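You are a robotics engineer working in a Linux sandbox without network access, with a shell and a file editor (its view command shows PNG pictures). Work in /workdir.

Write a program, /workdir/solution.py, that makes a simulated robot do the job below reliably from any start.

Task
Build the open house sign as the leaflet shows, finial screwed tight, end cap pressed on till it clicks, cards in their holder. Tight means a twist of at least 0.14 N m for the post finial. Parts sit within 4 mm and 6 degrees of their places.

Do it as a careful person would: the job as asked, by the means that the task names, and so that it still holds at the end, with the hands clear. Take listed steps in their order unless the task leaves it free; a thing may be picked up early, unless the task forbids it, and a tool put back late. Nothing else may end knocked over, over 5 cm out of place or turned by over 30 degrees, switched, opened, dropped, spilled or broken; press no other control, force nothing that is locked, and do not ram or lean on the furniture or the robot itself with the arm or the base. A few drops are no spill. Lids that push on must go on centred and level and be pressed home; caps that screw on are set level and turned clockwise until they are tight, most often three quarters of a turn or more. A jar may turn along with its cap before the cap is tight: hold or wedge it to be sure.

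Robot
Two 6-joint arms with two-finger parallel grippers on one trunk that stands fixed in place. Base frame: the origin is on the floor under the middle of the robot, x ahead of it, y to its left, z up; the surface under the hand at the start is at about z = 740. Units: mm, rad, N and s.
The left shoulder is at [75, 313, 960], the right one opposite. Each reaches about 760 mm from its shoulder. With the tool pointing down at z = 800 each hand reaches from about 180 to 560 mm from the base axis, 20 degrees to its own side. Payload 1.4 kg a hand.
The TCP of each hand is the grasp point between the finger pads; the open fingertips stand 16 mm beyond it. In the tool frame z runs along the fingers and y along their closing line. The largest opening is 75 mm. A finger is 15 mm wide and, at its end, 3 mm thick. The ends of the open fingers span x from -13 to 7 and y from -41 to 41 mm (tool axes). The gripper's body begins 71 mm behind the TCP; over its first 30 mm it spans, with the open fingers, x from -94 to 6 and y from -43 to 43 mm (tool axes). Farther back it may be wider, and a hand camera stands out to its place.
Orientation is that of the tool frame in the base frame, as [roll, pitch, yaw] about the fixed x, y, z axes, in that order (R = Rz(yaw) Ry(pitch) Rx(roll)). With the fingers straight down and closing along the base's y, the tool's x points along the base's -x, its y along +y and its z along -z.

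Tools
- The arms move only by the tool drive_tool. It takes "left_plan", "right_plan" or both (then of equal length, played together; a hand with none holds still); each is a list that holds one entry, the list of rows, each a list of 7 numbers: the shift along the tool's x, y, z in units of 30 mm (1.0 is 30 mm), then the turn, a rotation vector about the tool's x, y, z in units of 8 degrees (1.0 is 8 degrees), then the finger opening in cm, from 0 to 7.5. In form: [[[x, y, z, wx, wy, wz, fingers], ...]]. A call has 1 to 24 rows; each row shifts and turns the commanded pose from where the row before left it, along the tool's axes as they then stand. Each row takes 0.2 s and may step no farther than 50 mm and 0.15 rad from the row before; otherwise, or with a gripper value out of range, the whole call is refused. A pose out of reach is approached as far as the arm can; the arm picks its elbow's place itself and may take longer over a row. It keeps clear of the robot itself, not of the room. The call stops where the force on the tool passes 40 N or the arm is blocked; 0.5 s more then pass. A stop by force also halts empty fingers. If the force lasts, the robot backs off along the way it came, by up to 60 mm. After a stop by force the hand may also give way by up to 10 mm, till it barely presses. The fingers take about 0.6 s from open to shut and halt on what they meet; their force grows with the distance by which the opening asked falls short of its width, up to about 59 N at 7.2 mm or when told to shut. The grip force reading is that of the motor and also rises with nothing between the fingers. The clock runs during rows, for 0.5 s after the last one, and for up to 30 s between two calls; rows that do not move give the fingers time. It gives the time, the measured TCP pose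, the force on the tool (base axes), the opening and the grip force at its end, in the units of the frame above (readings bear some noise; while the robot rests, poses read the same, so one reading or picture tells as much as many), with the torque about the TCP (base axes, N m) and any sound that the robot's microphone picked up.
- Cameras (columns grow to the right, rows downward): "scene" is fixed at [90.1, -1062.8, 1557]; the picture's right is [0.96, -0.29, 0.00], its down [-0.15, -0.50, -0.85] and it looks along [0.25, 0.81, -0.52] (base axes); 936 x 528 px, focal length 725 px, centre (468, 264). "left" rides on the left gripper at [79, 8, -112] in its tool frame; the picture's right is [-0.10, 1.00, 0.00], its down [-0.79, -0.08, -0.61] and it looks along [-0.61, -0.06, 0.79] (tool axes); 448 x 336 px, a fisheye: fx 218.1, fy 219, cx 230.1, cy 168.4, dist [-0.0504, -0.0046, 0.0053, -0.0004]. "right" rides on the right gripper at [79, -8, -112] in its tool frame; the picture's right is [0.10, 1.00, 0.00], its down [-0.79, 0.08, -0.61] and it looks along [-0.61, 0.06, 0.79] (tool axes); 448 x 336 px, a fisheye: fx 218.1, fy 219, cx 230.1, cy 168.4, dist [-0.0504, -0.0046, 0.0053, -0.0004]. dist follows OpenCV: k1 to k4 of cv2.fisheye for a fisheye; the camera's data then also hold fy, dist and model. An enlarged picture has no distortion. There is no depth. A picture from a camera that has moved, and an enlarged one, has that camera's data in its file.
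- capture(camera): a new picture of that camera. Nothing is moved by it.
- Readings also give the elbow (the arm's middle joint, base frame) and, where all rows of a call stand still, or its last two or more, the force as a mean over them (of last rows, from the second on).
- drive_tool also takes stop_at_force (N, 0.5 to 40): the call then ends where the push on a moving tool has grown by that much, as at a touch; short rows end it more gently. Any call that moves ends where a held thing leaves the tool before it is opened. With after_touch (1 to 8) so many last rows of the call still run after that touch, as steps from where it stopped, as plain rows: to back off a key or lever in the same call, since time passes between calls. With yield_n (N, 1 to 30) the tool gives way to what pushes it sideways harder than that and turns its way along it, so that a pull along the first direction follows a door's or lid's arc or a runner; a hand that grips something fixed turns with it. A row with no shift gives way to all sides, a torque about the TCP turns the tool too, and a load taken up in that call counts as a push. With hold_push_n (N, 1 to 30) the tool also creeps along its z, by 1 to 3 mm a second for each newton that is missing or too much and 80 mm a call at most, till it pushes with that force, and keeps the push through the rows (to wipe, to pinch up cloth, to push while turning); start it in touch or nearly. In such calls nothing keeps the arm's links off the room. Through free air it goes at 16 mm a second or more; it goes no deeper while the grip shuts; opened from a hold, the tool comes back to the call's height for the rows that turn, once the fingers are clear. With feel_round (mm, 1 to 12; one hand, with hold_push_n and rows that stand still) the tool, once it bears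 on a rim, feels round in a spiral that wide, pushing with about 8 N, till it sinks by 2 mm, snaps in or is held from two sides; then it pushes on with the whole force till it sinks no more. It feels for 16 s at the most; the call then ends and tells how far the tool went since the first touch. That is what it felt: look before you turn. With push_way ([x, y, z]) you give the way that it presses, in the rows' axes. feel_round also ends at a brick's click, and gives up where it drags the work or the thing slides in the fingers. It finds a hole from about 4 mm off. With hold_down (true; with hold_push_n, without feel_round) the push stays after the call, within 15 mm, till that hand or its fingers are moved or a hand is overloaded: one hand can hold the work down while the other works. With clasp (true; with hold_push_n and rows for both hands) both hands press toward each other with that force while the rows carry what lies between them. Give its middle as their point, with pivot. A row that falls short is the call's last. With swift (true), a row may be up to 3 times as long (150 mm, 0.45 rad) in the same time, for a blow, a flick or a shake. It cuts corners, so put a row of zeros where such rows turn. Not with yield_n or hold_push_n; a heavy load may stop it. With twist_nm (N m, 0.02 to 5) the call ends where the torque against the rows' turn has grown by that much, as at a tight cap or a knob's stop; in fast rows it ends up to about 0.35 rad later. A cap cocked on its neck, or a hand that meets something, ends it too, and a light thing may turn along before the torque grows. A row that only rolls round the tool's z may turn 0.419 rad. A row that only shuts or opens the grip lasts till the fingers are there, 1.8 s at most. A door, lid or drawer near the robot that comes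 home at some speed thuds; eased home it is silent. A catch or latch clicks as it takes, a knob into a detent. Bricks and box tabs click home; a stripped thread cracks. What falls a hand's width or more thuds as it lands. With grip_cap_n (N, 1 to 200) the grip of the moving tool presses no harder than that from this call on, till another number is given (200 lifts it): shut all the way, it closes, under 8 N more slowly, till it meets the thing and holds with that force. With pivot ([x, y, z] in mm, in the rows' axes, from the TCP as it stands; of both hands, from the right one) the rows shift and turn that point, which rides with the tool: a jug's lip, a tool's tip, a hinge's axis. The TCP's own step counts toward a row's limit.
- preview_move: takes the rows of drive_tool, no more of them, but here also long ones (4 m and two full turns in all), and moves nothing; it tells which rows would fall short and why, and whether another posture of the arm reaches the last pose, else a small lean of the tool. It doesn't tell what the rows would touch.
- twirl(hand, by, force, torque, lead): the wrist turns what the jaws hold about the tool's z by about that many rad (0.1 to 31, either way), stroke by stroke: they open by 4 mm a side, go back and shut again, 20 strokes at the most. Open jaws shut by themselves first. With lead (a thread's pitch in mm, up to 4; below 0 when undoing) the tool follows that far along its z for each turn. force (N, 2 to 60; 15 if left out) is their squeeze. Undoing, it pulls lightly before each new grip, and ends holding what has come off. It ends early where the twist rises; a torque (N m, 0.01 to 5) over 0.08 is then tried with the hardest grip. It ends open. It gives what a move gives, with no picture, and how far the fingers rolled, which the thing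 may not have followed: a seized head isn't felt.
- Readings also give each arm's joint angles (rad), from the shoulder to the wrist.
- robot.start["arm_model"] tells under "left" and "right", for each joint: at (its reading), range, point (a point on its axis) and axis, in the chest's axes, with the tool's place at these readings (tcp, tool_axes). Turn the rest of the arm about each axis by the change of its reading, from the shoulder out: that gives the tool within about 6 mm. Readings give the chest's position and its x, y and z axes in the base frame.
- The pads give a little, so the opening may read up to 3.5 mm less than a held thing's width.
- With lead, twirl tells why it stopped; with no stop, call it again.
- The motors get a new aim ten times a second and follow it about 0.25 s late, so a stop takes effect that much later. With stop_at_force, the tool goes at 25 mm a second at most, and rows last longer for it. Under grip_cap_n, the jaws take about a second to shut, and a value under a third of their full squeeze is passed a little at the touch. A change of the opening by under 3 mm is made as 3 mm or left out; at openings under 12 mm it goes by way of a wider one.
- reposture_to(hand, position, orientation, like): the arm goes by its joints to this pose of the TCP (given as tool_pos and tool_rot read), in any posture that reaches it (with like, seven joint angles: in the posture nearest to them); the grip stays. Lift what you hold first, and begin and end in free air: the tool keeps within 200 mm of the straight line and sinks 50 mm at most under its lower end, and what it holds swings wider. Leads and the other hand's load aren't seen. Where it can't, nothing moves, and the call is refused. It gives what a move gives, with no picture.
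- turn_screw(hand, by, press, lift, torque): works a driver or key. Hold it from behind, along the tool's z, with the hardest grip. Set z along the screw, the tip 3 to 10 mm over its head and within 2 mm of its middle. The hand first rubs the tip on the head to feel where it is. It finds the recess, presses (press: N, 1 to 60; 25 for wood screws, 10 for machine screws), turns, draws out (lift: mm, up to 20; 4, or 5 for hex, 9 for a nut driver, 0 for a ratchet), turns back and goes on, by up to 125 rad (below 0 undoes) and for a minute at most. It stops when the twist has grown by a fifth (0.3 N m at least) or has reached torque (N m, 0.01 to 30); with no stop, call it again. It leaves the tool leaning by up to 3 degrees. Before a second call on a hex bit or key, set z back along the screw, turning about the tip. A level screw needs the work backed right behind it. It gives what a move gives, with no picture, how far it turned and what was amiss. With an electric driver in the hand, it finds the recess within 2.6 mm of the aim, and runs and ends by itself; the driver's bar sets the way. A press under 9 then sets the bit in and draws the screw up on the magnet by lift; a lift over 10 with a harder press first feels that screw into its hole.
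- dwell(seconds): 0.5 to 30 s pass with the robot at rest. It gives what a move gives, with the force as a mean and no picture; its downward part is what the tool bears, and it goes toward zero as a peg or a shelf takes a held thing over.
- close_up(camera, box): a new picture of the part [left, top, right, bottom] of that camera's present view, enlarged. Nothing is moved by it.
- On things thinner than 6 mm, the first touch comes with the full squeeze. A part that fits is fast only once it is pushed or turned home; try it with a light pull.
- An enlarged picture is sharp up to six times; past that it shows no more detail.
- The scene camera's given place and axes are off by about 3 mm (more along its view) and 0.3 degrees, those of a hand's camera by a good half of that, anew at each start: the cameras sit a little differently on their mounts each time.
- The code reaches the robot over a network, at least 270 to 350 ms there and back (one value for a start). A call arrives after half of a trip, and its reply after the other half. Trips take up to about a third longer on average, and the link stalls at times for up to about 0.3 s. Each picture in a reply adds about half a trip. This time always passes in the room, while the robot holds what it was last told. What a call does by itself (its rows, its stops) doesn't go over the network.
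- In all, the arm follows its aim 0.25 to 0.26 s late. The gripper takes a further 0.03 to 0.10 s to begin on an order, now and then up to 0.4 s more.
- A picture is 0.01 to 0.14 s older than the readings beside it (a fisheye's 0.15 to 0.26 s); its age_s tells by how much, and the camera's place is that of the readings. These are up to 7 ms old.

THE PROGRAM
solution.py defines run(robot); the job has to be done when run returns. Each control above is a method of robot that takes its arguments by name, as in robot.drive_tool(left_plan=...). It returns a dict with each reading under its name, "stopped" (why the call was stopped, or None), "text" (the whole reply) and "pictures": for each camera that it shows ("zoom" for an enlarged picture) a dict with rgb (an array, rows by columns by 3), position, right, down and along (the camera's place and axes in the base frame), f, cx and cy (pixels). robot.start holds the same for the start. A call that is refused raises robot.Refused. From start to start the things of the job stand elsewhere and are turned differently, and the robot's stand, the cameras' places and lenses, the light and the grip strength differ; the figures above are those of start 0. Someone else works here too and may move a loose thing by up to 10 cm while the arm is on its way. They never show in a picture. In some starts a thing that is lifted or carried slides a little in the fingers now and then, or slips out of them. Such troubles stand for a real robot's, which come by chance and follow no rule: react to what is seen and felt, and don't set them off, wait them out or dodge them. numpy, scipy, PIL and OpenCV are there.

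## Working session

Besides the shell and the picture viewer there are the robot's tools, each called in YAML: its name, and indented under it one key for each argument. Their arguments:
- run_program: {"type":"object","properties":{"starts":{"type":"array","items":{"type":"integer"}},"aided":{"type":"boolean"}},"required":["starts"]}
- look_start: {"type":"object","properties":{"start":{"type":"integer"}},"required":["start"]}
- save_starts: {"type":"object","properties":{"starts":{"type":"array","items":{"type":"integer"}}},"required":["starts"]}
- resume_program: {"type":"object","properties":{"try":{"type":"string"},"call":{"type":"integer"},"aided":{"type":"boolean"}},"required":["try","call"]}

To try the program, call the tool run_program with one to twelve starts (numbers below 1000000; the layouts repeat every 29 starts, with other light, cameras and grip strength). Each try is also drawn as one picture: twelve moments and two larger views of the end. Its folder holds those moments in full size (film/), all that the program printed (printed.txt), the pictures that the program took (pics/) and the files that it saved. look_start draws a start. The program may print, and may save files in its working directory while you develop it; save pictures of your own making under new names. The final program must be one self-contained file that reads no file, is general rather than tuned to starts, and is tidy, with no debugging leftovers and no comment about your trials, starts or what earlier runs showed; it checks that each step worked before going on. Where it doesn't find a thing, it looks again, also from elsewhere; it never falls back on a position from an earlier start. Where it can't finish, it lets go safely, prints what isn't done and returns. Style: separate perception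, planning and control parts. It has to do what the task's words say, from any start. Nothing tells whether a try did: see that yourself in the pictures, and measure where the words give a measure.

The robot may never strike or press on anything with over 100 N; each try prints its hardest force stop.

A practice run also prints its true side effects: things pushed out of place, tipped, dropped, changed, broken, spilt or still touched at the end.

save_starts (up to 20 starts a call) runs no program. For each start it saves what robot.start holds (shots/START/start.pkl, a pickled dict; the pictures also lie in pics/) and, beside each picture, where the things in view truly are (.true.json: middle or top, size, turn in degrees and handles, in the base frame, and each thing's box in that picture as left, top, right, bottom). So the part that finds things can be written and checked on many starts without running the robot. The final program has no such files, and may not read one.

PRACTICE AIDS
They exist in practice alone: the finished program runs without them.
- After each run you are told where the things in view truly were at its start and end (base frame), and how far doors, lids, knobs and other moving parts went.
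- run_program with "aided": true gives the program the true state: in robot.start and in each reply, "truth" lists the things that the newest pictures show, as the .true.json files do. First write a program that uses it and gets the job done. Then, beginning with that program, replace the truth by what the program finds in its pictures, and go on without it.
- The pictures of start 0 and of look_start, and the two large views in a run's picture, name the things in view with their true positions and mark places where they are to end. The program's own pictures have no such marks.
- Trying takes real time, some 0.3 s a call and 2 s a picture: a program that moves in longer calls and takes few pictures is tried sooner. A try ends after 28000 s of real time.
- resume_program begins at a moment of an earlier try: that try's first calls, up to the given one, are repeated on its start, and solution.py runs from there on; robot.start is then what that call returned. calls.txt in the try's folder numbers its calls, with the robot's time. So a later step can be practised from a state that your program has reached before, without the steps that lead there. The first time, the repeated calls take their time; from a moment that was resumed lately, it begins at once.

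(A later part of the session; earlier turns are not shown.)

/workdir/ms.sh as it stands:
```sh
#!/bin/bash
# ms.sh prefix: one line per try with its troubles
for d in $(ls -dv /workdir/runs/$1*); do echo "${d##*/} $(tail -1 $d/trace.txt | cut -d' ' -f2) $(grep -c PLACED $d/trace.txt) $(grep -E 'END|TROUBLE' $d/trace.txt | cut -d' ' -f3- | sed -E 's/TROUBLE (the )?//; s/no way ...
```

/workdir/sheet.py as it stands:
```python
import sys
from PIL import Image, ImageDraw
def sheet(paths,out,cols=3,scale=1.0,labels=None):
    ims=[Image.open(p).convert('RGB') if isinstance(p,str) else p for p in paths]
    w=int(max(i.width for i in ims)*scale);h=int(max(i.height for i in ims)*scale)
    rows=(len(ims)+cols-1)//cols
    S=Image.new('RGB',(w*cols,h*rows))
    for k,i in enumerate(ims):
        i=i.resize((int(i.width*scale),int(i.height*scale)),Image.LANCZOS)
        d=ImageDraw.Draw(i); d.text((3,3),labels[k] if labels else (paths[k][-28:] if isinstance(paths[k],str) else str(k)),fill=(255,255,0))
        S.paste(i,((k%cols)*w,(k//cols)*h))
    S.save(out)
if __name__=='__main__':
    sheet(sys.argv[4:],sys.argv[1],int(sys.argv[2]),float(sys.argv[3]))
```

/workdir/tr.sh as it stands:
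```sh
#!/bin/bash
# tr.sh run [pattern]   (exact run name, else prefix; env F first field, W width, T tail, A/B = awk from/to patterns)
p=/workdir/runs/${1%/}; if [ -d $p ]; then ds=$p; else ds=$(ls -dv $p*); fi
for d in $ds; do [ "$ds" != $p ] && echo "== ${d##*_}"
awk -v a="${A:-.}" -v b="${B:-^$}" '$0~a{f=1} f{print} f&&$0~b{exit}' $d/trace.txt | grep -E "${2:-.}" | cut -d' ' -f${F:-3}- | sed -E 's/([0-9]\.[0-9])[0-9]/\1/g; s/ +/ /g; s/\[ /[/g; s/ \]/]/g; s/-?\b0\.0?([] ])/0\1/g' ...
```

run_program:
  starts: [1,2,4,5,6,7,8,9,10,12,13,14]
  aided: true

```text
start 1: the program ran to its end; ended at 1515 s after 975 calls; force stops 0; side effects: none; picture: runs/043_start1/film.png
truly, at the start (base frame, mm): sign post middle [395.0, 77.0, 754.0], turned -85.0 degrees; sign arm middle [326.0, -295.0, 754.0], turned -92.0 degrees; brass locking peg middle [332.0, -122.0, 760.0], turned 149.0 degrees; hanging sign panel middle [607.0, 99.0, 806.0], turned -83.0 degrees; rider strip middle [562.0, 120.0, 764.0], turned -83.0 degrees; card holder middle [390.0, -526.0, 754.0], turned 82.0 degrees; sales card pack middle [607.0, -115.0, 765.0], turned 46.0 degrees; arm end cap middle [449.0, -359.0, 749.0], turned 95.0 degrees; post finial middle [558.0, -358.0, 755.0], turned 155.0 degrees; sign base middle [470.0, -175.0, 768.0], turned -90.0 degrees; sign parts rack middle [565.0, 94.0, 749.0], turned -83.0 degrees
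truly, at the end (base frame, mm): sign post middle [496.0, -92.0, 858.0], turned 92.0 degrees; sign arm middle [499.0, -178.0, 908.0], turned 92.0 degrees; brass locking peg middle [495.0, -69.0, 919.0], turned 169.0 degrees; hanging sign panel middle [500.0, -193.0, 863.0], turned -89.0 degrees; rider strip middle [500.0, -196.0, 929.0], turned -88.0 degrees; card holder middle [434.0, -118.0, 771.0], turned 92.0 degrees; sales card pack middle [435.0, -117.0, 786.0], turned -88.0 degrees; arm end cap middle [504.0, -303.0, 904.0], turned 2.0 degrees; post finial middle [496.0, -93.0, 974.0], turned 151.0 degrees
truly, parts that move: back door lever turns from 0 (shut) to 40 (open) degrees: -0 at the start, -0 to -0 on the way, -0 at the end

start 2: the program ran to its end; ended at 1744 s after 1053 calls; force stops 0; side effects: none; picture: runs/043_start2/film.png
truly, at the start (base frame, mm): sign post middle [326.0, 30.0, 754.0], turned -89.0 degrees; sign arm middle [377.0, -297.0, 754.0], turned -92.0 degrees; brass locking peg middle [591.0, -171.0, 760.0], turned -18.0 degrees; hanging sign panel middle [498.0, 202.0, 806.0], turned -58.0 degrees; rider strip middle [448.0, 202.0, 764.0], turned -58.0 degrees; card holder middle [530.0, -337.0, 754.0], turned 94.0 degrees; sales card pack middle [286.0, -137.0, 765.0], turned -83.0 degrees; arm end cap middle [442.0, -439.0, 749.0], turned 175.0 degrees; post finial middle [295.0, -342.0, 755.0], turned -139.0 degrees; sign base middle [470.0, -125.0, 768.0], turned -90.0 degrees; sign parts rack middle [462.0, 180.0, 749.0], turned -58.0 degrees
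truly, at the end (base frame, mm): sign post middle [518.0, -43.0, 858.0], turned -101.0 degrees; sign arm middle [500.0, -127.0, 908.0], turned 79.0 degrees; brass locking peg middle [523.0, -20.0, 919.0], turned 116.0 degrees; hanging sign panel middle [498.0, -140.0, 863.0], turned -102.0 degrees; rider strip middle [497.0, -143.0, 929.0], turned -102.0 degrees; card holder middle [450.0, -54.0, 771.0], turned -101.0 degrees; sales card pack middle [451.0, -54.0, 786.0], turned -101.0 degrees; arm end cap middle [474.0, -250.0, 904.0], turned 167.0 degrees; post finial middle [518.0, -44.0, 973.0], turned -149.0 degrees
truly, parts that move: back door lever turns from 0 (shut) to 40 (open) degrees: -0 at the start, -0 to -0 on the way, -0 at the end

start 4: the program ran to its end; ended at 2420 s after 1641 calls; force stops 0; side effects: none; picture: runs/043_start4/film.png
truly, at the start (base frame, mm): sign post middle [293.0, 71.0, 754.0], turned -59.0 degrees; sign arm middle [339.0, -243.0, 754.0], turned -96.0 degrees; brass locking peg middle [634.0, -91.0, 760.0], turned -130.0 degrees; hanging sign panel middle [542.0, 219.0, 806.0], turned -82.0 degrees; rider strip middle [497.0, 238.0, 764.0], turned -82.0 degrees; card holder middle [269.0, -182.0, 754.0], turned -110.0 degrees; sales card pack middle [640.0, 17.0, 765.0], turned 137.0 degrees; arm end cap middle [401.0, -251.0, 749.0], turned 6.0 degrees; post finial middle [248.0, -82.0, 755.0], turned 154.0 degrees; sign base middle [470.0, -75.0, 768.0], turned -90.0 degrees; sign parts rack middle [501.0, 213.0, 749.0], turned -82.0 degrees
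truly, at the end (base frame, mm): sign post middle [496.0, 20.0, 857.0], turned 3.0 degrees; sign arm middle [307.0, 200.0, 748.0], turned 32.0 degrees; brass locking peg middle [634.0, -91.0, 760.0], turned -130.0 degrees; hanging sign panel middle [542.0, 219.0, 806.0], turned -82.0 degrees; rider strip middle [497.0, 238.0, 764.0], turned -82.0 degrees; card holder middle [269.0, -182.0, 754.0], turned -110.0 degrees; sales card pack middle [640.0, 17.0, 765.0], turned 137.0 degrees; arm end cap middle [401.0, -251.0, 749.0], turned 6.0 degrees; post finial middle [248.0, -82.0, 755.0], turned 154.0 degrees
At the post: the post isn't where it should lie.
At the post: the post isn't where it should lie.
At the arm: the arm doesn't go in.
At the arm: the arm doesn't go in.
At the arm: the arm doesn't go in.
At the arm: the arm doesn't go in.
At the arm: the arm doesn't go in.
At the arm: the arm doesn't go in.
At the arm: the arm doesn't go in.

start 5: the program ran to its end; ended at 1672 s after 1063 calls; force stops 0; side effects: none; picture: runs/043_start5/film.png
truly, at the start (base frame, mm): sign post middle [327.0, 95.0, 754.0], turned -82.0 degrees; sign arm middle [386.0, -201.0, 754.0], turned -93.0 degrees; brass locking peg middle [321.0, 241.0, 760.0], turned -56.0 degrees; hanging sign panel middle [547.0, 242.0, 806.0], turned -87.0 degrees; rider strip middle [503.0, 265.0, 764.0], turned -87.0 degrees; card holder middle [567.0, -302.0, 754.0], turned 23.0 degrees; sales card pack middle [661.0, 243.0, 765.0], turned 174.0 degrees; arm end cap middle [450.0, -274.0, 749.0], turned -93.0 degrees; post finial middle [301.0, -283.0, 755.0], turned -136.0 degrees; sign parts rack middle [505.0, 239.0, 749.0], turned -87.0 degrees;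 sign base middle [520.0, -75.0, 768.0], turned -90.0 degrees
truly, at the end (base frame, mm): sign post middle [516.0, 15.0, 858.0], turned 87.0 degrees; sign arm middle [512.0, -70.0, 908.0], turned 87.0 degrees; brass locking peg middle [518.0, 40.0, 919.0], turned -18.0 degrees; hanging sign panel middle [510.0, -85.0, 863.0], turned -93.0 degrees; rider strip middle [511.0, -87.0, 929.0], turned -93.0 degrees; card holder middle [452.0, -7.0, 771.0], turned 87.0 degrees; sales card pack middle [453.0, -8.0, 786.0], turned 87.0 degrees; arm end cap middle [505.0, -195.0, 903.0], turned 179.0 degrees; post finial middle [516.0, 14.0, 973.0], turned 126.0 degrees

start 6: the program ran to its end; ended at 1946 s after 1221 calls; force stops 0; side effects: none; picture: runs/043_start6/film.png
truly, at the start (base frame, mm): sign post middle [310.0, 19.0, 754.0], turned -120.0 degrees; sign arm middle [352.0, -331.0, 754.0], turned -87.0 degrees; brass locking peg middle [610.0, -145.0, 760.0], turned 31.0 degrees; hanging sign panel middle [624.0, 126.0, 806.0], turned -75.0 degrees; rider strip middle [577.0, 140.0, 764.0], turned -75.0 degrees; card holder middle [515.0, -479.0, 754.0], turned -99.0 degrees; sales card pack middle [704.0, -115.0, 765.0], turned 145.0 degrees; arm end cap middle [510.0, -379.0, 749.0], turned -50.0 degrees; post finial middle [244.0, -293.0, 755.0], turned -132.0 degrees; sign base middle [470.0, -175.0, 768.0], turned -90.0 degrees; sign parts rack middle [584.0, 115.0, 749.0], turned -75.0 degrees; sign leaflet middle [719.0, -456.0, 873.0], turned -96.0 degrees
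truly, at the end (base frame, mm): sign post middle [496.0, -90.0, 858.0], turned 90.0 degrees; sign arm middle [495.0, -177.0, 908.0], turned 103.0 degrees; brass locking peg middle [496.0, -68.0, 919.0], turned -2.0 degrees; hanging sign panel middle [495.0, -194.0, 863.0], turned -91.0 degrees; rider strip middle [495.0, -195.0, 929.0], turned -91.0 degrees; card holder middle [431.0, -114.0, 771.0], turned -90.0 degrees; sales card pack middle [432.0, -113.0, 786.0], turned -90.0 degrees; arm end cap middle [493.0, -302.0, 904.0], turned 178.0 degrees; post finial middle [497.0, -91.0, 973.0], turned 157.0 degrees
truly, parts that move: back door lever turns from 0 (shut) to 40 (open) degrees: -0 at the start, -0 to -0 on the way, -0 at the end
At the post: the post isn't where it should lie.
At the post: the post doesn't go home.
At the holder: the holder doesn't go home.

start 7: the program ran to its end; ended at 1847 s after 1220 calls; force stops 0; side effects: none; picture: runs/043_start7/film.png
truly, at the start (base frame, mm): sign post middle [290.0, 144.0, 754.0], turned -91.0 degrees; sign arm middle [358.0, -130.0, 754.0], turned -82.0 degrees; brass locking peg middle [296.0, 321.0, 760.0], turned 55.0 degrees; hanging sign panel middle [468.0, 267.0, 806.0], turned -97.0 degrees; rider strip middle [429.0, 298.0, 764.0], turned -97.0 degrees; card holder middle [496.0, -323.0, 754.0], turned 78.0 degrees; sales card pack middle [658.0, 108.0, 765.0], turned 18.0 degrees; arm end cap middle [596.0, -40.0, 749.0], turned 20.0 degrees; post finial middle [609.0, -171.0, 755.0], turned 164.0 degrees; sign parts rack middle [426.0, 272.0, 749.0], turned -97.0 degrees; sign base middle [470.0, 25.0, 768.0], turned -90.0 degrees
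truly, at the end (base frame, mm): sign post middle [495.0, 109.0, 858.0], turned 90.0 degrees; sign arm middle [497.0, 24.0, 908.0], turned 91.0 degrees; brass locking peg middle [495.0, 133.0, 919.0], turned -107.0 degrees; hanging sign panel middle [497.0, 9.0, 863.0], turned -90.0 degrees; rider strip middle [497.0, 5.0, 929.0], turned -90.0 degrees; card holder middle [496.0, -323.0, 754.0], turned 78.0 degrees; sales card pack middle [281.0, -150.0, 765.0], turned -120.0 degrees; arm end cap middle [499.0, -101.0, 904.0], turned 180.0 degrees; post finial middle [488.0, 113.0, 978.0], turned -127.0 degrees
At the finial: a move was stopped: stopped in row 6 (right hand): the held thing left the tool; the commanded pose is now the measured one.
At the finial: the finial isn't seen on the sign.
At the finial: the finial isn't found.
At the finial: the finial isn't found.
At the finial: the finial isn't found.
At the finial: the finial isn't found.
At the finial: the finial isn't found.

start 8: the program ran to its end; ended at 1604 s after 968 calls; force stops 0; side effects: none; picture: runs/043_start8/film.png
truly, at the start (base frame, mm): sign post middle [328.0, 100.0, 754.0], turned -72.0 degrees; sign arm middle [349.0, -169.0, 754.0], turned -84.0 degrees; brass locking peg middle [583.0, 28.0, 760.0], turned -94.0 degrees; hanging sign panel middle [548.0, 203.0, 806.0], turned -119.0 degrees; rider strip middle [524.0, 246.0, 764.0], turned -119.0 degrees; card holder middle [362.0, -406.0, 754.0], turned -134.0 degrees; sales card pack middle [346.0, 304.0, 765.0], turned 57.0 degrees; arm end cap middle [243.0, -260.0, 749.0], turned 163.0 degrees; post finial middle [407.0, -328.0, 755.0], turned -83.0 degrees; sign base middle [470.0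, -75.0, 768.0], turned -90.0 degrees; sign parts rack middle [512.0, 223.0, 749.0], turned -119.0 degrees
truly, at the end (base frame, mm): sign post middle [495.0, 9.0, 858.0], turned -90.0 degrees; sign arm middle [494.0, -77.0, 908.0], turned 93.0 degrees; brass locking peg middle [496.0, 32.0, 919.0], turned -81.0 degrees; hanging sign panel middle [493.0, -91.0, 863.0], turned -91.0 degrees; rider strip middle [493.0, -95.0, 929.0], turned -90.0 degrees; card holder middle [431.0, -15.0, 771.0], turned 90.0 degrees; sales card pack middle [430.0, -14.0, 786.0], turned -90.0 degrees; arm end cap middle [492.0, -202.0, 904.0], turned -1.0 degrees; post finial middle [495.0, 8.0, 973.0], turned 59.0 degrees
At the finial: a move was stopped: stopped in row 14 (right hand): the held thing left the tool; the commanded pose is now the measured one.
At the finial: a move was stopped: stopped in row 13 (right hand): the arm was blocked; the commanded pose is now the measured one.

start 9: the program ran to its end; ended at 2034 s after 1258 calls; force stops 0; side effects: none; picture: runs/043_start9/film.png
truly, at the start (base frame, mm): sign post middle [387.0, 138.0, 754.0], turned -96.0 degrees; sign arm middle [393.0, -191.0, 754.0], turned -81.0 degrees; brass locking peg middle [451.0, -114.0, 760.0], turned -161.0 degrees; hanging sign panel middle [616.0, 225.0, 806.0], turned -89.0 degrees; rider strip middle [573.0, 250.0, 764.0], turned -89.0 degrees; card holder middle [697.0, 48.0, 754.0], turned -122.0 degrees; sales card pack middle [468.0, 87.0, 765.0], turned 73.0 degrees; arm end cap middle [680.0, -139.0, 749.0], turned 170.0 degrees; post finial middle [476.0, -239.0, 755.0], turned -162.0 degrees; sign base middle [570.0, -25.0, 768.0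], turned -90.0 degrees; sign parts rack middle [574.0, 224.0, 749.0], turned -89.0 degrees
truly, at the end (base frame, mm): sign post middle [593.0, 56.0, 858.0], turned -94.0 degrees; sign arm middle [587.0, -30.0, 908.0], turned 90.0 degrees; hanging sign panel middle [586.0, -44.0, 863.0], turned -93.0 degrees; rider strip middle [586.0, -48.0, 929.0], turned -94.0 degrees; card holder middle [527.0, 36.0, 771.0], turned -94.0 degrees; sales card pack middle [527.0, 36.0, 786.0], turned 86.0 degrees; arm end cap middle [578.0, -154.0, 904.0], turned -8.0 degrees; post finial middle [593.0, 54.0, 973.0], turned -136.0 degrees
At the holder: the holder isn't where it should lie.
At the panel: the panel has turned too far in the hand.

start 10: the program ran to its end; ended at 1827 s after 1088 calls; force stops 0; side effects: none; picture: runs/043_start10/film.png
truly, at the start (base frame, mm): sign post middle [309.0, 113.0, 754.0], turned -84.0 degrees; sign arm middle [287.0, -129.0, 754.0], turned -62.0 degrees; brass locking peg middle [534.0, 163.0, 760.0], turned 63.0 degrees; hanging sign panel middle [473.0, 172.0, 806.0], turned -83.0 degrees; rider strip middle [428.0, 193.0, 764.0], turned -83.0 degrees; card holder middle [608.0, -280.0, 754.0], turned 97.0 degrees; sales card pack middle [552.0, 308.0, 765.0], turned 148.0 degrees; arm end cap middle [413.0, -376.0, 749.0], turned 137.0 degrees; post finial middle [607.0, -69.0, 755.0], turned -8.0 degrees; sign parts rack middle [432.0, 167.0, 749.0], turned -83.0 degrees; sign base middle [470.0, -75.0, 768.0], turned -90.0 degrees
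truly, at the end (base frame, mm): sign post middle [494.0, 9.0, 858.0], turned 90.0 degrees; sign arm middle [493.0, -76.0, 908.0], turned 90.0 degrees; brass locking peg middle [494.0, 32.0, 919.0], turned -170.0 degrees; hanging sign panel middle [492.0, -90.0, 863.0], turned -91.0 degrees; rider strip middle [493.0, -93.0, 929.0], turned -91.0 degrees; card holder middle [430.0, -15.0, 771.0], turned -90.0 degrees; sales card pack middle [430.0, -15.0, 786.0], turned 90.0 degrees; arm end cap middle [491.0, -201.0, 904.0], turned -3.0 degrees; post finial middle [494.0, 8.0, 973.0], turned -117.0 degrees

start 12: the program ran to its end; ended at 2740 s after 1697 calls; force stops 0; side effects: sales cards is still touched; picture: runs/043_start12/film.png
truly, at the start (base frame, mm): sign post middle [246.0, 60.0, 754.0], turned -90.0 degrees; sign arm middle [377.0, -198.0, 754.0], turned -91.0 degrees; brass locking peg middle [342.0, 227.0, 760.0], turned -164.0 degrees; hanging sign panel middle [616.0, 179.0, 806.0], turned -103.0 degrees; rider strip middle [581.0, 214.0, 764.0], turned -103.0 degrees; card holder middle [549.0, -297.0, 754.0], turned -113.0 degrees; sales card pack middle [449.0, 231.0, 765.0], turned -73.0 degrees; arm end cap middle [246.0, -290.0, 749.0], turned -5.0 degrees; post finial middle [488.0, -407.0, 755.0], turned -91.0 degrees; sign parts rack middle [575.0, 188.0, 749.0], turned -103.0 degrees; sign base middle [470.0, -75.0, 768.0], turned -90.0 degrees
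truly, at the end (base frame, mm): sign post middle [495.0, 9.0, 858.0], turned -90.0 degrees; sign arm middle [495.0, -77.0, 908.0], turned 90.0 degrees; brass locking peg middle [495.0, 32.0, 919.0], turned 33.0 degrees; hanging sign panel middle [495.0, -91.0, 863.0], turned -90.0 degrees; rider strip middle [495.0, -93.0, 929.0], turned -90.0 degrees; card holder middle [431.0, -16.0, 771.0], turned -90.0 degrees; sales card pack middle [432.0, -23.0, 811.0], turned -91.0 degrees; arm end cap middle [495.0, -202.0, 904.0], turned 179.0 degrees; post finial middle [495.0, 8.0, 973.0], turned -155.0 degrees; sign base middle [470.0, -75.0, 768.0], turned -90.0 degrees; sign parts rack middle [580.0, 187.0, 749.0], turned -104.0 degrees; sign leaflet middle [766.0, -311.0, 873.0], turned -86.0 degrees
At the post: the post isn't where it should lie.
At the post: a move was stopped: stopped in row 4 (right hand): the held thing left the tool; the commanded pose is now the measured one.
At the holder: a move was stopped: stopped in row 6 (right hand): the held thing left the tool; the commanded pose is now the measured one.
At the cards: the cards doesn't go in.
At the cards: the cards doesn't go in.
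SystemExit('time limit')

start 13: the program ran to its end; ended at 1395 s after 915 calls; force stops 0; side effects: none; picture: runs/043_start13/film.png
truly, at the start (base frame, mm): sign post middle [325.0, -69.0, 754.0], turned -100.0 degrees; sign arm middle [390.0, -427.0, 754.0], turned -89.0 degrees; brass locking peg middle [386.0, -174.0, 760.0], turned 23.0 degrees; hanging sign panel middle [544.0, 104.0, 806.0], turned -73.0 degrees; rider strip middle [496.0, 116.0, 764.0], turned -73.0 degrees; card holder middle [661.0, -282.0, 754.0], turned 116.0 degrees; sales card pack middle [696.0, 20.0, 765.0], turned 43.0 degrees; arm end cap middle [525.0, -394.0, 749.0], turned -81.0 degrees; post finial middle [286.0, -324.0, 755.0], turned -150.0 degrees; sign base middle [520.0, -225.0, 768.0], turned -90.0 degrees; sign parts rack middle [504.0, 91.0, 749.0], turned -73.0 degrees
truly, at the end (base frame, mm): sign post middle [507.0, -134.0, 858.0], turned -87.0 degrees; sign arm middle [510.0, -219.0, 908.0], turned 92.0 degrees; brass locking peg middle [506.0, -109.0, 919.0], turned 11.0 degrees; hanging sign panel middle [511.0, -232.0, 863.0], turned -88.0 degrees; rider strip middle [294.0, -144.0, 756.0], turned 139.0 degrees; card holder middle [661.0, -282.0, 754.0], turned 116.0 degrees; sales card pack middle [696.0, 20.0, 765.0], turned 43.0 degrees; arm end cap middle [514.0, -344.0, 904.0], turned -178.0 degrees; post finial middle [286.0, -324.0, 755.0], turned -150.0 degrees
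truly, parts that move: back door lever turns from 0 (shut) to 40 (open) degrees: -0 at the start, -0 to -0 on the way, -0 at the end
At the cap: the cap isn't where it should lie.
At the rider: no way is found to bring the rider to its place.
At the rider: no way is found to bring the rider to its place.
At the rider: no way is found to bring the rider to its place.
At the rider: no way is found to bring the rider to its place.
At the rider: the rider isn't where it should lie.
At the rider: the rider isn't where it should lie.
At the rider: the rider isn't where it should lie.

start 14: the program ran to its end; ended at 1766 s after 1053 calls; force stops 0; side effects: none; picture: runs/043_start14/film.png
truly, at the start (base frame, mm): sign post middle [363.0, 108.0, 754.0], turned -108.0 degrees; sign arm middle [423.0, -159.0, 754.0], turned -87.0 degrees; brass locking peg middle [636.0, 213.0, 760.0], turned -9.0 degrees; hanging sign panel middle [579.0, 222.0, 806.0], turned -90.0 degrees; rider strip middle [537.0, 248.0, 764.0], turned -90.0 degrees; card holder middle [629.0, -275.0, 754.0], turned -147.0 degrees; sales card pack middle [333.0, 292.0, 765.0], turned -150.0 degrees; arm end cap middle [353.0, -264.0, 749.0], turned -63.0 degrees; post finial middle [507.0, -349.0, 755.0], turned -86.0 degrees; sign parts rack middle [537.0, 222.0, 749.0], turned -90.0 degrees; sign base middle [520.0, -25.0, 768.0], turned -90.0 degrees
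truly, at the end (base frame, mm): sign post middle [545.0, 59.0, 858.0], turned 90.0 degrees; sign arm middle [545.0, -28.0, 907.0], turned 90.0 degrees; brass locking peg middle [545.0, 81.0, 919.0], turned -57.0 degrees; hanging sign panel middle [544.0, -44.0, 863.0], turned -90.0 degrees; rider strip middle [545.0, -47.0, 929.0], turned -90.0 degrees; card holder middle [481.0, 35.0, 771.0], turned -90.0 degrees; sales card pack middle [481.0, 36.0, 786.0], turned -90.0 degrees; arm end cap middle [544.0, -153.0, 903.0], turned -180.0 degrees; post finial middle [545.0, 58.0, 973.0], turned 69.0 degrees
```

```bash
cd /workdir; ./ms.sh 043; echo; B='PLACED post' H=90 F=1 ./tr.sh 043_start4 'post|TROUBLE|gap|held|UNSURE'
```

```text
043_start1 2373s 10 END undone [] true po+0.8 ar+2.1 pa-1.5 ri+1.5z929|
043_start2 2795s 11 END undone [] true po+0.6 ar+1.9 pa-3.4 ri-0.2z929|
043_start4 4021s 1 2 post isn't where it should lie|7 arm doesn't go in|END undone ['arm', 'peg', 'panel', 'cap', 'rider', 'finial', 'holder', 'cards'] true po+0.1|
043_start5 2602s 11 END undone [] true po+0.6 ar+1.1 pa-1.4 ri+0.5z929|
043_start6 3050s 9 post isn't where it should lie|post doesn't go home|holder doesn't go home|END undone [] true po+1.0 ar+3.0 pa+0.5 ri+1.5z929|
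043_start7 2553s 6 DROP|finial isn't seen on the sign|5 finial isn't found|END undone ['finial', 'holder', 'cards'] true po+1.0 ar+1.0 pa-1.5 ri+2.5z929|
043_start8 2439s 11 DROP|a move was stopped: stopped in row 13 (right hand): the arm was blocked; the commanded pose is now the measured one|END undone [] true po+1.0 ar+2.0 pa-2.5 ri+1.5z929|
043_start9 3090s 12 holder isn't where it should lie|panel has turned too far in the hand|END undone [] true po+0.1 ar+2.2 pa-2.5 ri+1.5z929|
043_start10 2803s 12 END undone [] true po+1.0 ar+1.0 pa-2.5 ri+0.5z929|
043_start12 4205s 12 post isn't where it should lie|2 DROP|2 cards doesn't go in|END SystemExit('time limit')|
043_start13 2169s 6 cap isn't where it should lie|4 NOWAY rider|3 rider isn't where it should lie|END undone ['rider', 'finial', 'holder', 'cards'] true po+1.2 ar+1.0 pa-3.5|
043_start14 2648s 12 END undone [] true po+1.0 ar+3.0 pa-0.5 ri+2.5z929|

24 98s twins post ['54-13', '61+4']
24 98s fit#12 post n152 f60 w46 moved 0.0mm 0.0deg
24 98s FIND post 0 0.6 off 2mm 0deg
33 136s UNSURE 0 ['finial']
40 149s fit#28 post n118 f73 w46 moved 0.1mm 0.1deg
41 157s UNSURE 1 []
46 171s fit#42 post n294 f62 w40 moved 0.1mm 0.2deg
46 172s UNSURE 2 []
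46 172s SURVEYED ['base 2mm 0deg', 'rack 3mm 0deg', 'panel 2mm 1deg', 'rider 2mm 0deg', 'leaflet 3mm 0deg', 'holder 2mm 0deg', 'arm 7mm 2deg', 'post 2
46 415s MOVE post take right 5.3 
50 436s fit#44 post n275 f3 w3 moved 1.4mm 0.3deg
50 436s TROUBLE the post isn't where it should lie
67 455s fit#54 post n275 f4 w4 moved 1.9mm 0.8deg
69 463s fit#55 post n222 f11 w2 moved 0.0mm 0.0deg
71 465s fit#56 post n215 f12 w3 moved 0.0mm 0.0deg
72 467s twins post ['53+0', '54+0', '63+0', '63+4', '62+0', '64+0', '58+0', '57+0']
72 467s fit#57 post n45 f63 w33 moved 0.0mm 0.0deg
74 469s fit#58 post n216 f6 w3 moved 0.0mm 0.0deg
76 471s fit#59 post n219 f6 w3 moved 0.0mm 0.0deg
77 473s twins post ['58+0', '59+0', '62+0', '63+4', '63+0', '63+0', '53+0', '53+0']
77 473s fit#60 post n44 f63 w33 moved 0.0mm 0.0deg
77 473s FIND post 0 0.5 off 14mm 90deg
77 481s FIND post 14 0.5 off 14mm 90deg
91 508s UNSURE 0 ['finial']
91 510s MOVE post take right 8.4 
94 515s fit#72 post n232 f70 w10 moved 0.8mm 0.4deg
94 515s TROUBLE the post isn't where it should lie
109 534s fit#82 post n114 f44 w19 moved 1.2mm 0.2deg
111 545s fit#83 post n223 f11 w3 moved 0.0mm 0.0deg
113 548s fit#84 post n216 f12 w3 moved 0.0mm 0.0deg
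114 549s twins post ['51+0', '50+0', '62+0', '61+4', '62+0', '61+0', '56+0', '58+0']
114 549s fit#85 post n48 f60 w30 moved 0.0mm 0.0deg
115 551s twins post ['58+0', '57+0', '62+0', '62+4', '61+0', '62+0', '52+0', '50+0']
115 551s fit#86 post n48 f61 w32 moved 0.0mm 0.0deg
117 554s fit#87 post n215 f6 w3 moved 0.0mm 0.0deg
119 556s fit#88 post n218 f6 w3 moved 0.0mm 0.0deg
119 556s FIND post 0 0.5 off 14mm 90deg
119 562s FIND post 14 0.5 off 14mm 90deg
132 585s UNSURE 0 ['finial']
132 593s MOVE post take left 10.1 
137 605s fit#100 post n226 f73 w40 moved 12.8mm 0.4deg
142 610s fit#102 post n213 f70 w50 moved 0.5mm 0.2deg
144 612s gap 27.3 28
148 619s fit#104 post n254 f63 w31 moved 0.9mm 1.0deg
148 619s held [1.1 0.3 1.2 -0.8 -0.2 -0.4]
148 619s checkpoint post take
148 621s MOVE post hand over left 8.0 
153 637s fit#105 post n345 f60 w21 moved 1.4mm 0.7deg
159 646s fit#106 post n271 f64 w13 moved 0.5mm 0.5deg
163 653s gap 27.3 28
168 662s fit#108 post n259 f69 w15 moved 1.7mm 1.0deg
168 662s checkpoint post hand over
168 662s MOVE post place right 0 
171 679s checkpoint post lined up
175 684s fit#110 post n375 f60 w27 moved 1.9mm 4.3deg
182 696s fit#112 post n418 f66 w31 moved 0.4mm 0.1deg
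188 712s fit#114 post n237 f46 w14 moved 0.7mm 0.9deg
188 713s ENTERED post 0
194 729s fit#116 post n170 f34 w13 moved 0.2mm 0.5deg
198 740s fit#118 post n165 f38 w13 moved 0.4mm 2.0deg
202 752s fit#120 post n171 f37 w13 moved 0.8mm 1.4deg
206 764s fit#122 post n155 f36 w11 moved 0.8mm 1.5deg
210 775s fit#124 post n174 f35 w14 moved 1.6mm 1.4deg
218 786s fit#126 post n442 f51 w38 moved 0.0mm 0.3deg
218 786s SIGN {'post': '-0.1/0.3'} true po+0.0
218 786s checkpoint post place
218 786s PLACED post -0.1 0.3 0.9
```

```bash
cd /workdir && cat src/37_find.py; grep -n "mark_evidence" -A22 src/35_belief.py | head -40; sed -n '/^def fit/,/^$/p' src/35_belief.py; python3 sheet.py v/a.png 1 0.8 runs/043_start4/f{057,100,104,110,126}.jpg
```

```text
# ======================================================================================
# Perception: guessing where a part is from its colour and bulk
# ======================================================================================

CELL = 3.0
CELLS = np.stack(np.meshgrid(np.arange(120, 960, CELL), np.arange(-750, 620, CELL), [0], indexing="ij"), -1)


def pattern(name, lying):
    """Heights, and weights for the cells there: above 0 within a part's paint, below 0 round it."""
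    part, painted = PARTS[name], Shape()
    for hull in itertools.compress(part.shape.hulls, np.equal(part.shape.paints, part.paint)):
        painted.solid(apply(lying, hull), part.paint)
    half = int(norm(painted.vertices[:, :2]).max() / CELL) + 10
    steps = CELL * np.arange(-half, half + 1)
    if name == "leaflet":  # it hides what lies behind it, so only its foot tells
        along, behind = np.meshgrid(np.abs(steps) - painted.high[0], steps - painted.low[1], indexing="ij")
        strip = np.abs(behind - 20) < 20
        heights, zones = [TABLE_TOP], [(1, strip & (along < 0)), (-0.4, strip & (np.abs(along - 16) < 12)),
                                       (-0.6, (along < 25) & (np.abs(behind + 14) < 12))]
    else:
        heights = painted.low[2] + np.ptp(painted.vertices[:, 2]) * np.array([0.2, 0.55, 0.9, 1]) + (0, 0, 0, 9)
        around = np.stack(np.meshgrid(steps, steps, heights, indexing="ij"), -1)
        distance = painted.distance(around.reshape(-1, 3)).reshape(around.shape[:-1])
        zones = [(1, distance < 0.6), (-0.8, (distance > 4) & (distance < 17))]
    return heights, sum(weight * zone / zone.sum() for weight, zone in zones).astype(np.float32)


class Scan:
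    """What whole pictures show over the table, beyond the things at known poses."""

    def __init__(self, belief, views, poses):
        self.layers = []
        for view in views:
            coarse = np.stack(np.meshgrid(*(np.arange(1, size, 3) for size in view.picture.size)), -1)
            far, known = cast(view.things(belief, poses), view.picture.rays(coarse).reshape(-1, 3))
            far = np.where(known == GREEN, 1e4, np.minimum(far, 1e4)).reshape(coarse.shape[:2]) * view.picture.shows(coarse)
            self.layers.append((view.picture, inv(belief[view.camera]), far, known.reshape(far.shape)))
        green = self.presence(GREEN, [TABLE_TOP])[..., 0] > 0.5
        patches = ndimage.label(ndimage.binary_opening(green, iterations=3))[0]
        large = np.isin(patches, np.flatnonzero(np.bincount(patches.ravel()) > 1500)[1:])
        beyond = np.ones(green.shape, np.uint8)
        if large.any():
            cv2.fillConvexPoly(beyond, cv2.convexHull(np.argwhere(large)[:, ::-1]), 0)
        self.off_table = CELL * ndimage.distance_transform_edt(beyond)

    def presence(self, paint, heights):
        """From 0 to 1, for each cell at given heights: how well all pictures that see it show a paint there."""
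        points = (CELLS + np.outer(heights, Z)).astype(np.float32)
        total, weight = 0.3 * np.log(0.15), 0.3
        for picture, back, far, known in self.layers:
            seen = apply(back.astype(np.float32), points.reshape(len(points), -1, 3))
            pixels = picture.project(seen).astype(np.float32)
            likeness = picture.likeness(picture.rgb, GREEN)
            if paint != GREEN:
                likeness, far = picture.likeness(picture.rgb, paint) * (1 - likeness), far * (known != paint)
            visible = cv2.remap(far, pixels / 3, None, cv2.INTER_NEAREST) > norm(seen)
            total += visible * np.log(0.03 + cv2.remap(likeness, pixels, None, cv2.INTER_LINEAR))
            weight += visible
        return np.exp(total / weight).reshape(points.shape[:-1]).astype(np.float32)

    def guesses(self, name, rest, raised, count):
        """The likeliest poses of a part that rests in a given way, so far above the table; best first, as (merit, pose)."""
        part, lying = PARTS[name], shifted(resting(name, rest), raised * Z)
        heights, weights = pattern(name, lying)
        half, extent = len(weights) // 2, np.abs(apply(lying, part.shape.vertices)).max(0) + 10
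        found = np.pad(self.presence(part.paint, heights), ((half, half), (half, half), (0, 0)))
        step = 360 if part.round and abs(rest[2, 2]) > 0.99 else int(np.clip(700 / part.shape.radius, 3, 20))
        yaws = range(*(part.yaws if rest is part.rests[0] else (0, 360)), step)
        turns = (cv2.warpAffine(weights, cv2.getRotationMatrix2D((half, half), yaw, 1), weights.shape[:2]) for yaw in yaws)
        merits = np.array([cv2.matchTemplate(found, turn, cv2.TM_CCORR) for turn in turns])
        best, out = merits.max(0) * (self.off_table < part.shape.radius / 4), []
        for _ in range(count):
            i, j = np.unravel_index(best.argmax(), best.shape)
            out.append((best[i, j], pose(CELLS[i, j, 0], rot(yaws[merits[:, i, j].argmax()] * DEG * Z)) @ lying))
            best[(np.abs(apply(lying @ inv(out[-1][1]), CELLS[:, :, 0])) < extent).all(-1)] = -1
        return out


187:def mark_evidence(belief, views, name):
188-    """From -1 to 1: whether a part's print and openings show where they should."""
189-    votes = []
190-    for view, (low, high) in itertools.product(views, MARKS[name]):
191-        frame = belief.relative(name, view.camera)[0]
192-        grid = apply(frame, np.stack(np.meshgrid(*(np.arange(a, b + 1, 2.5) for a, b in zip(low, high))), -1).squeeze())
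193-        pixels, spots = view.picture.project(grid), grid.reshape(-1, 3)
194-        free = cast(view.things(belief, belief.poses()), unit(spots))[0] > norm(spots) - 1
195-        if free.all() and view.picture.shows(pixels).all() and abs(unit(spots[0]) @ frame[:3, :3] @ np.equal(low, high)) > 0.3:
196-            shades = tone(view.picture.colours(pixels))[..., 2]
197-            busy = sum(np.diff(shades, axis=axis).var() for axis in (0, 1)) / 0.09 ** 2
198-            votes.append((busy - 1) / (busy + 1))
199-    return np.mean(votes or 0)
200-
201-
202-def fit(belief, views, names, most=160):
203-    """Fits the edges of parts to pictures, correcting all that their places there depend on."""
204-    errors = np.zeros(len(belief.covariance))
205-    for attempt in range(3):
206-        now, probes, twists, owners = belief.corrected(errors), [], [], []
207-        poses = now.poses()
208-        for view, name in itertools.product(views, names):
209-            frame, twist = now.relative(name, view.camera)
def fit(belief, views, names, most=160):
    """Fits the edges of parts to pictures, correcting all that their places there depend on."""
    errors = np.zeros(len(belief.covariance))
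    for attempt in range(3):
        now, probes, twists, owners = belief.corrected(errors), [], [], []
        poses = now.poses()
        for view, name in itertools.product(views, names):
            frame, twist = now.relative(name, view.camera)
            doubt = twist @ belief.covariance @ twist.T / (30 if attempt else 1)
            each = Probes(view.picture, PARTS[name].shape, frame, view.things(now, poses, name), doubt, most)
            if each.count:
                probes, twists, owners = probes + [each], twists + [twist], owners + [name]
        if not probes:
            return Sighting(belief)
        match = Match(probes, twists)
        step = match.best_errors(belief.covariance, errors, searching=not attempt) - errors
        errors += step
        if np.abs(match.gain @ step).max() < 2:
            break
    support, after = match.pull(match.gain @ step)[0], belief.corrected(errors)
    information = (match.gain.T * support * match.weights) @ match.gain
    covariance = np.linalg.solve(np.eye(len(errors)) + belief.covariance @ information, belief.covariance)
    after.covariance = (covariance + covariance.T) / 2
    bearing = np.vstack([each.bearing * (name == names[0]) for each, name in zip(probes, owners)])
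    found, expected = ((bearing.T * share * match.worth) @ bearing + prior * np.eye(6) for share, prior in ((support, 1), (1, 2)))
    weakest = np.linalg.eigvals(np.linalg.solve(expected, found)).real.min()
    return Sighting(after, match.worth.sum(), support @ match.worth / match.worth.sum(), weakest)
```

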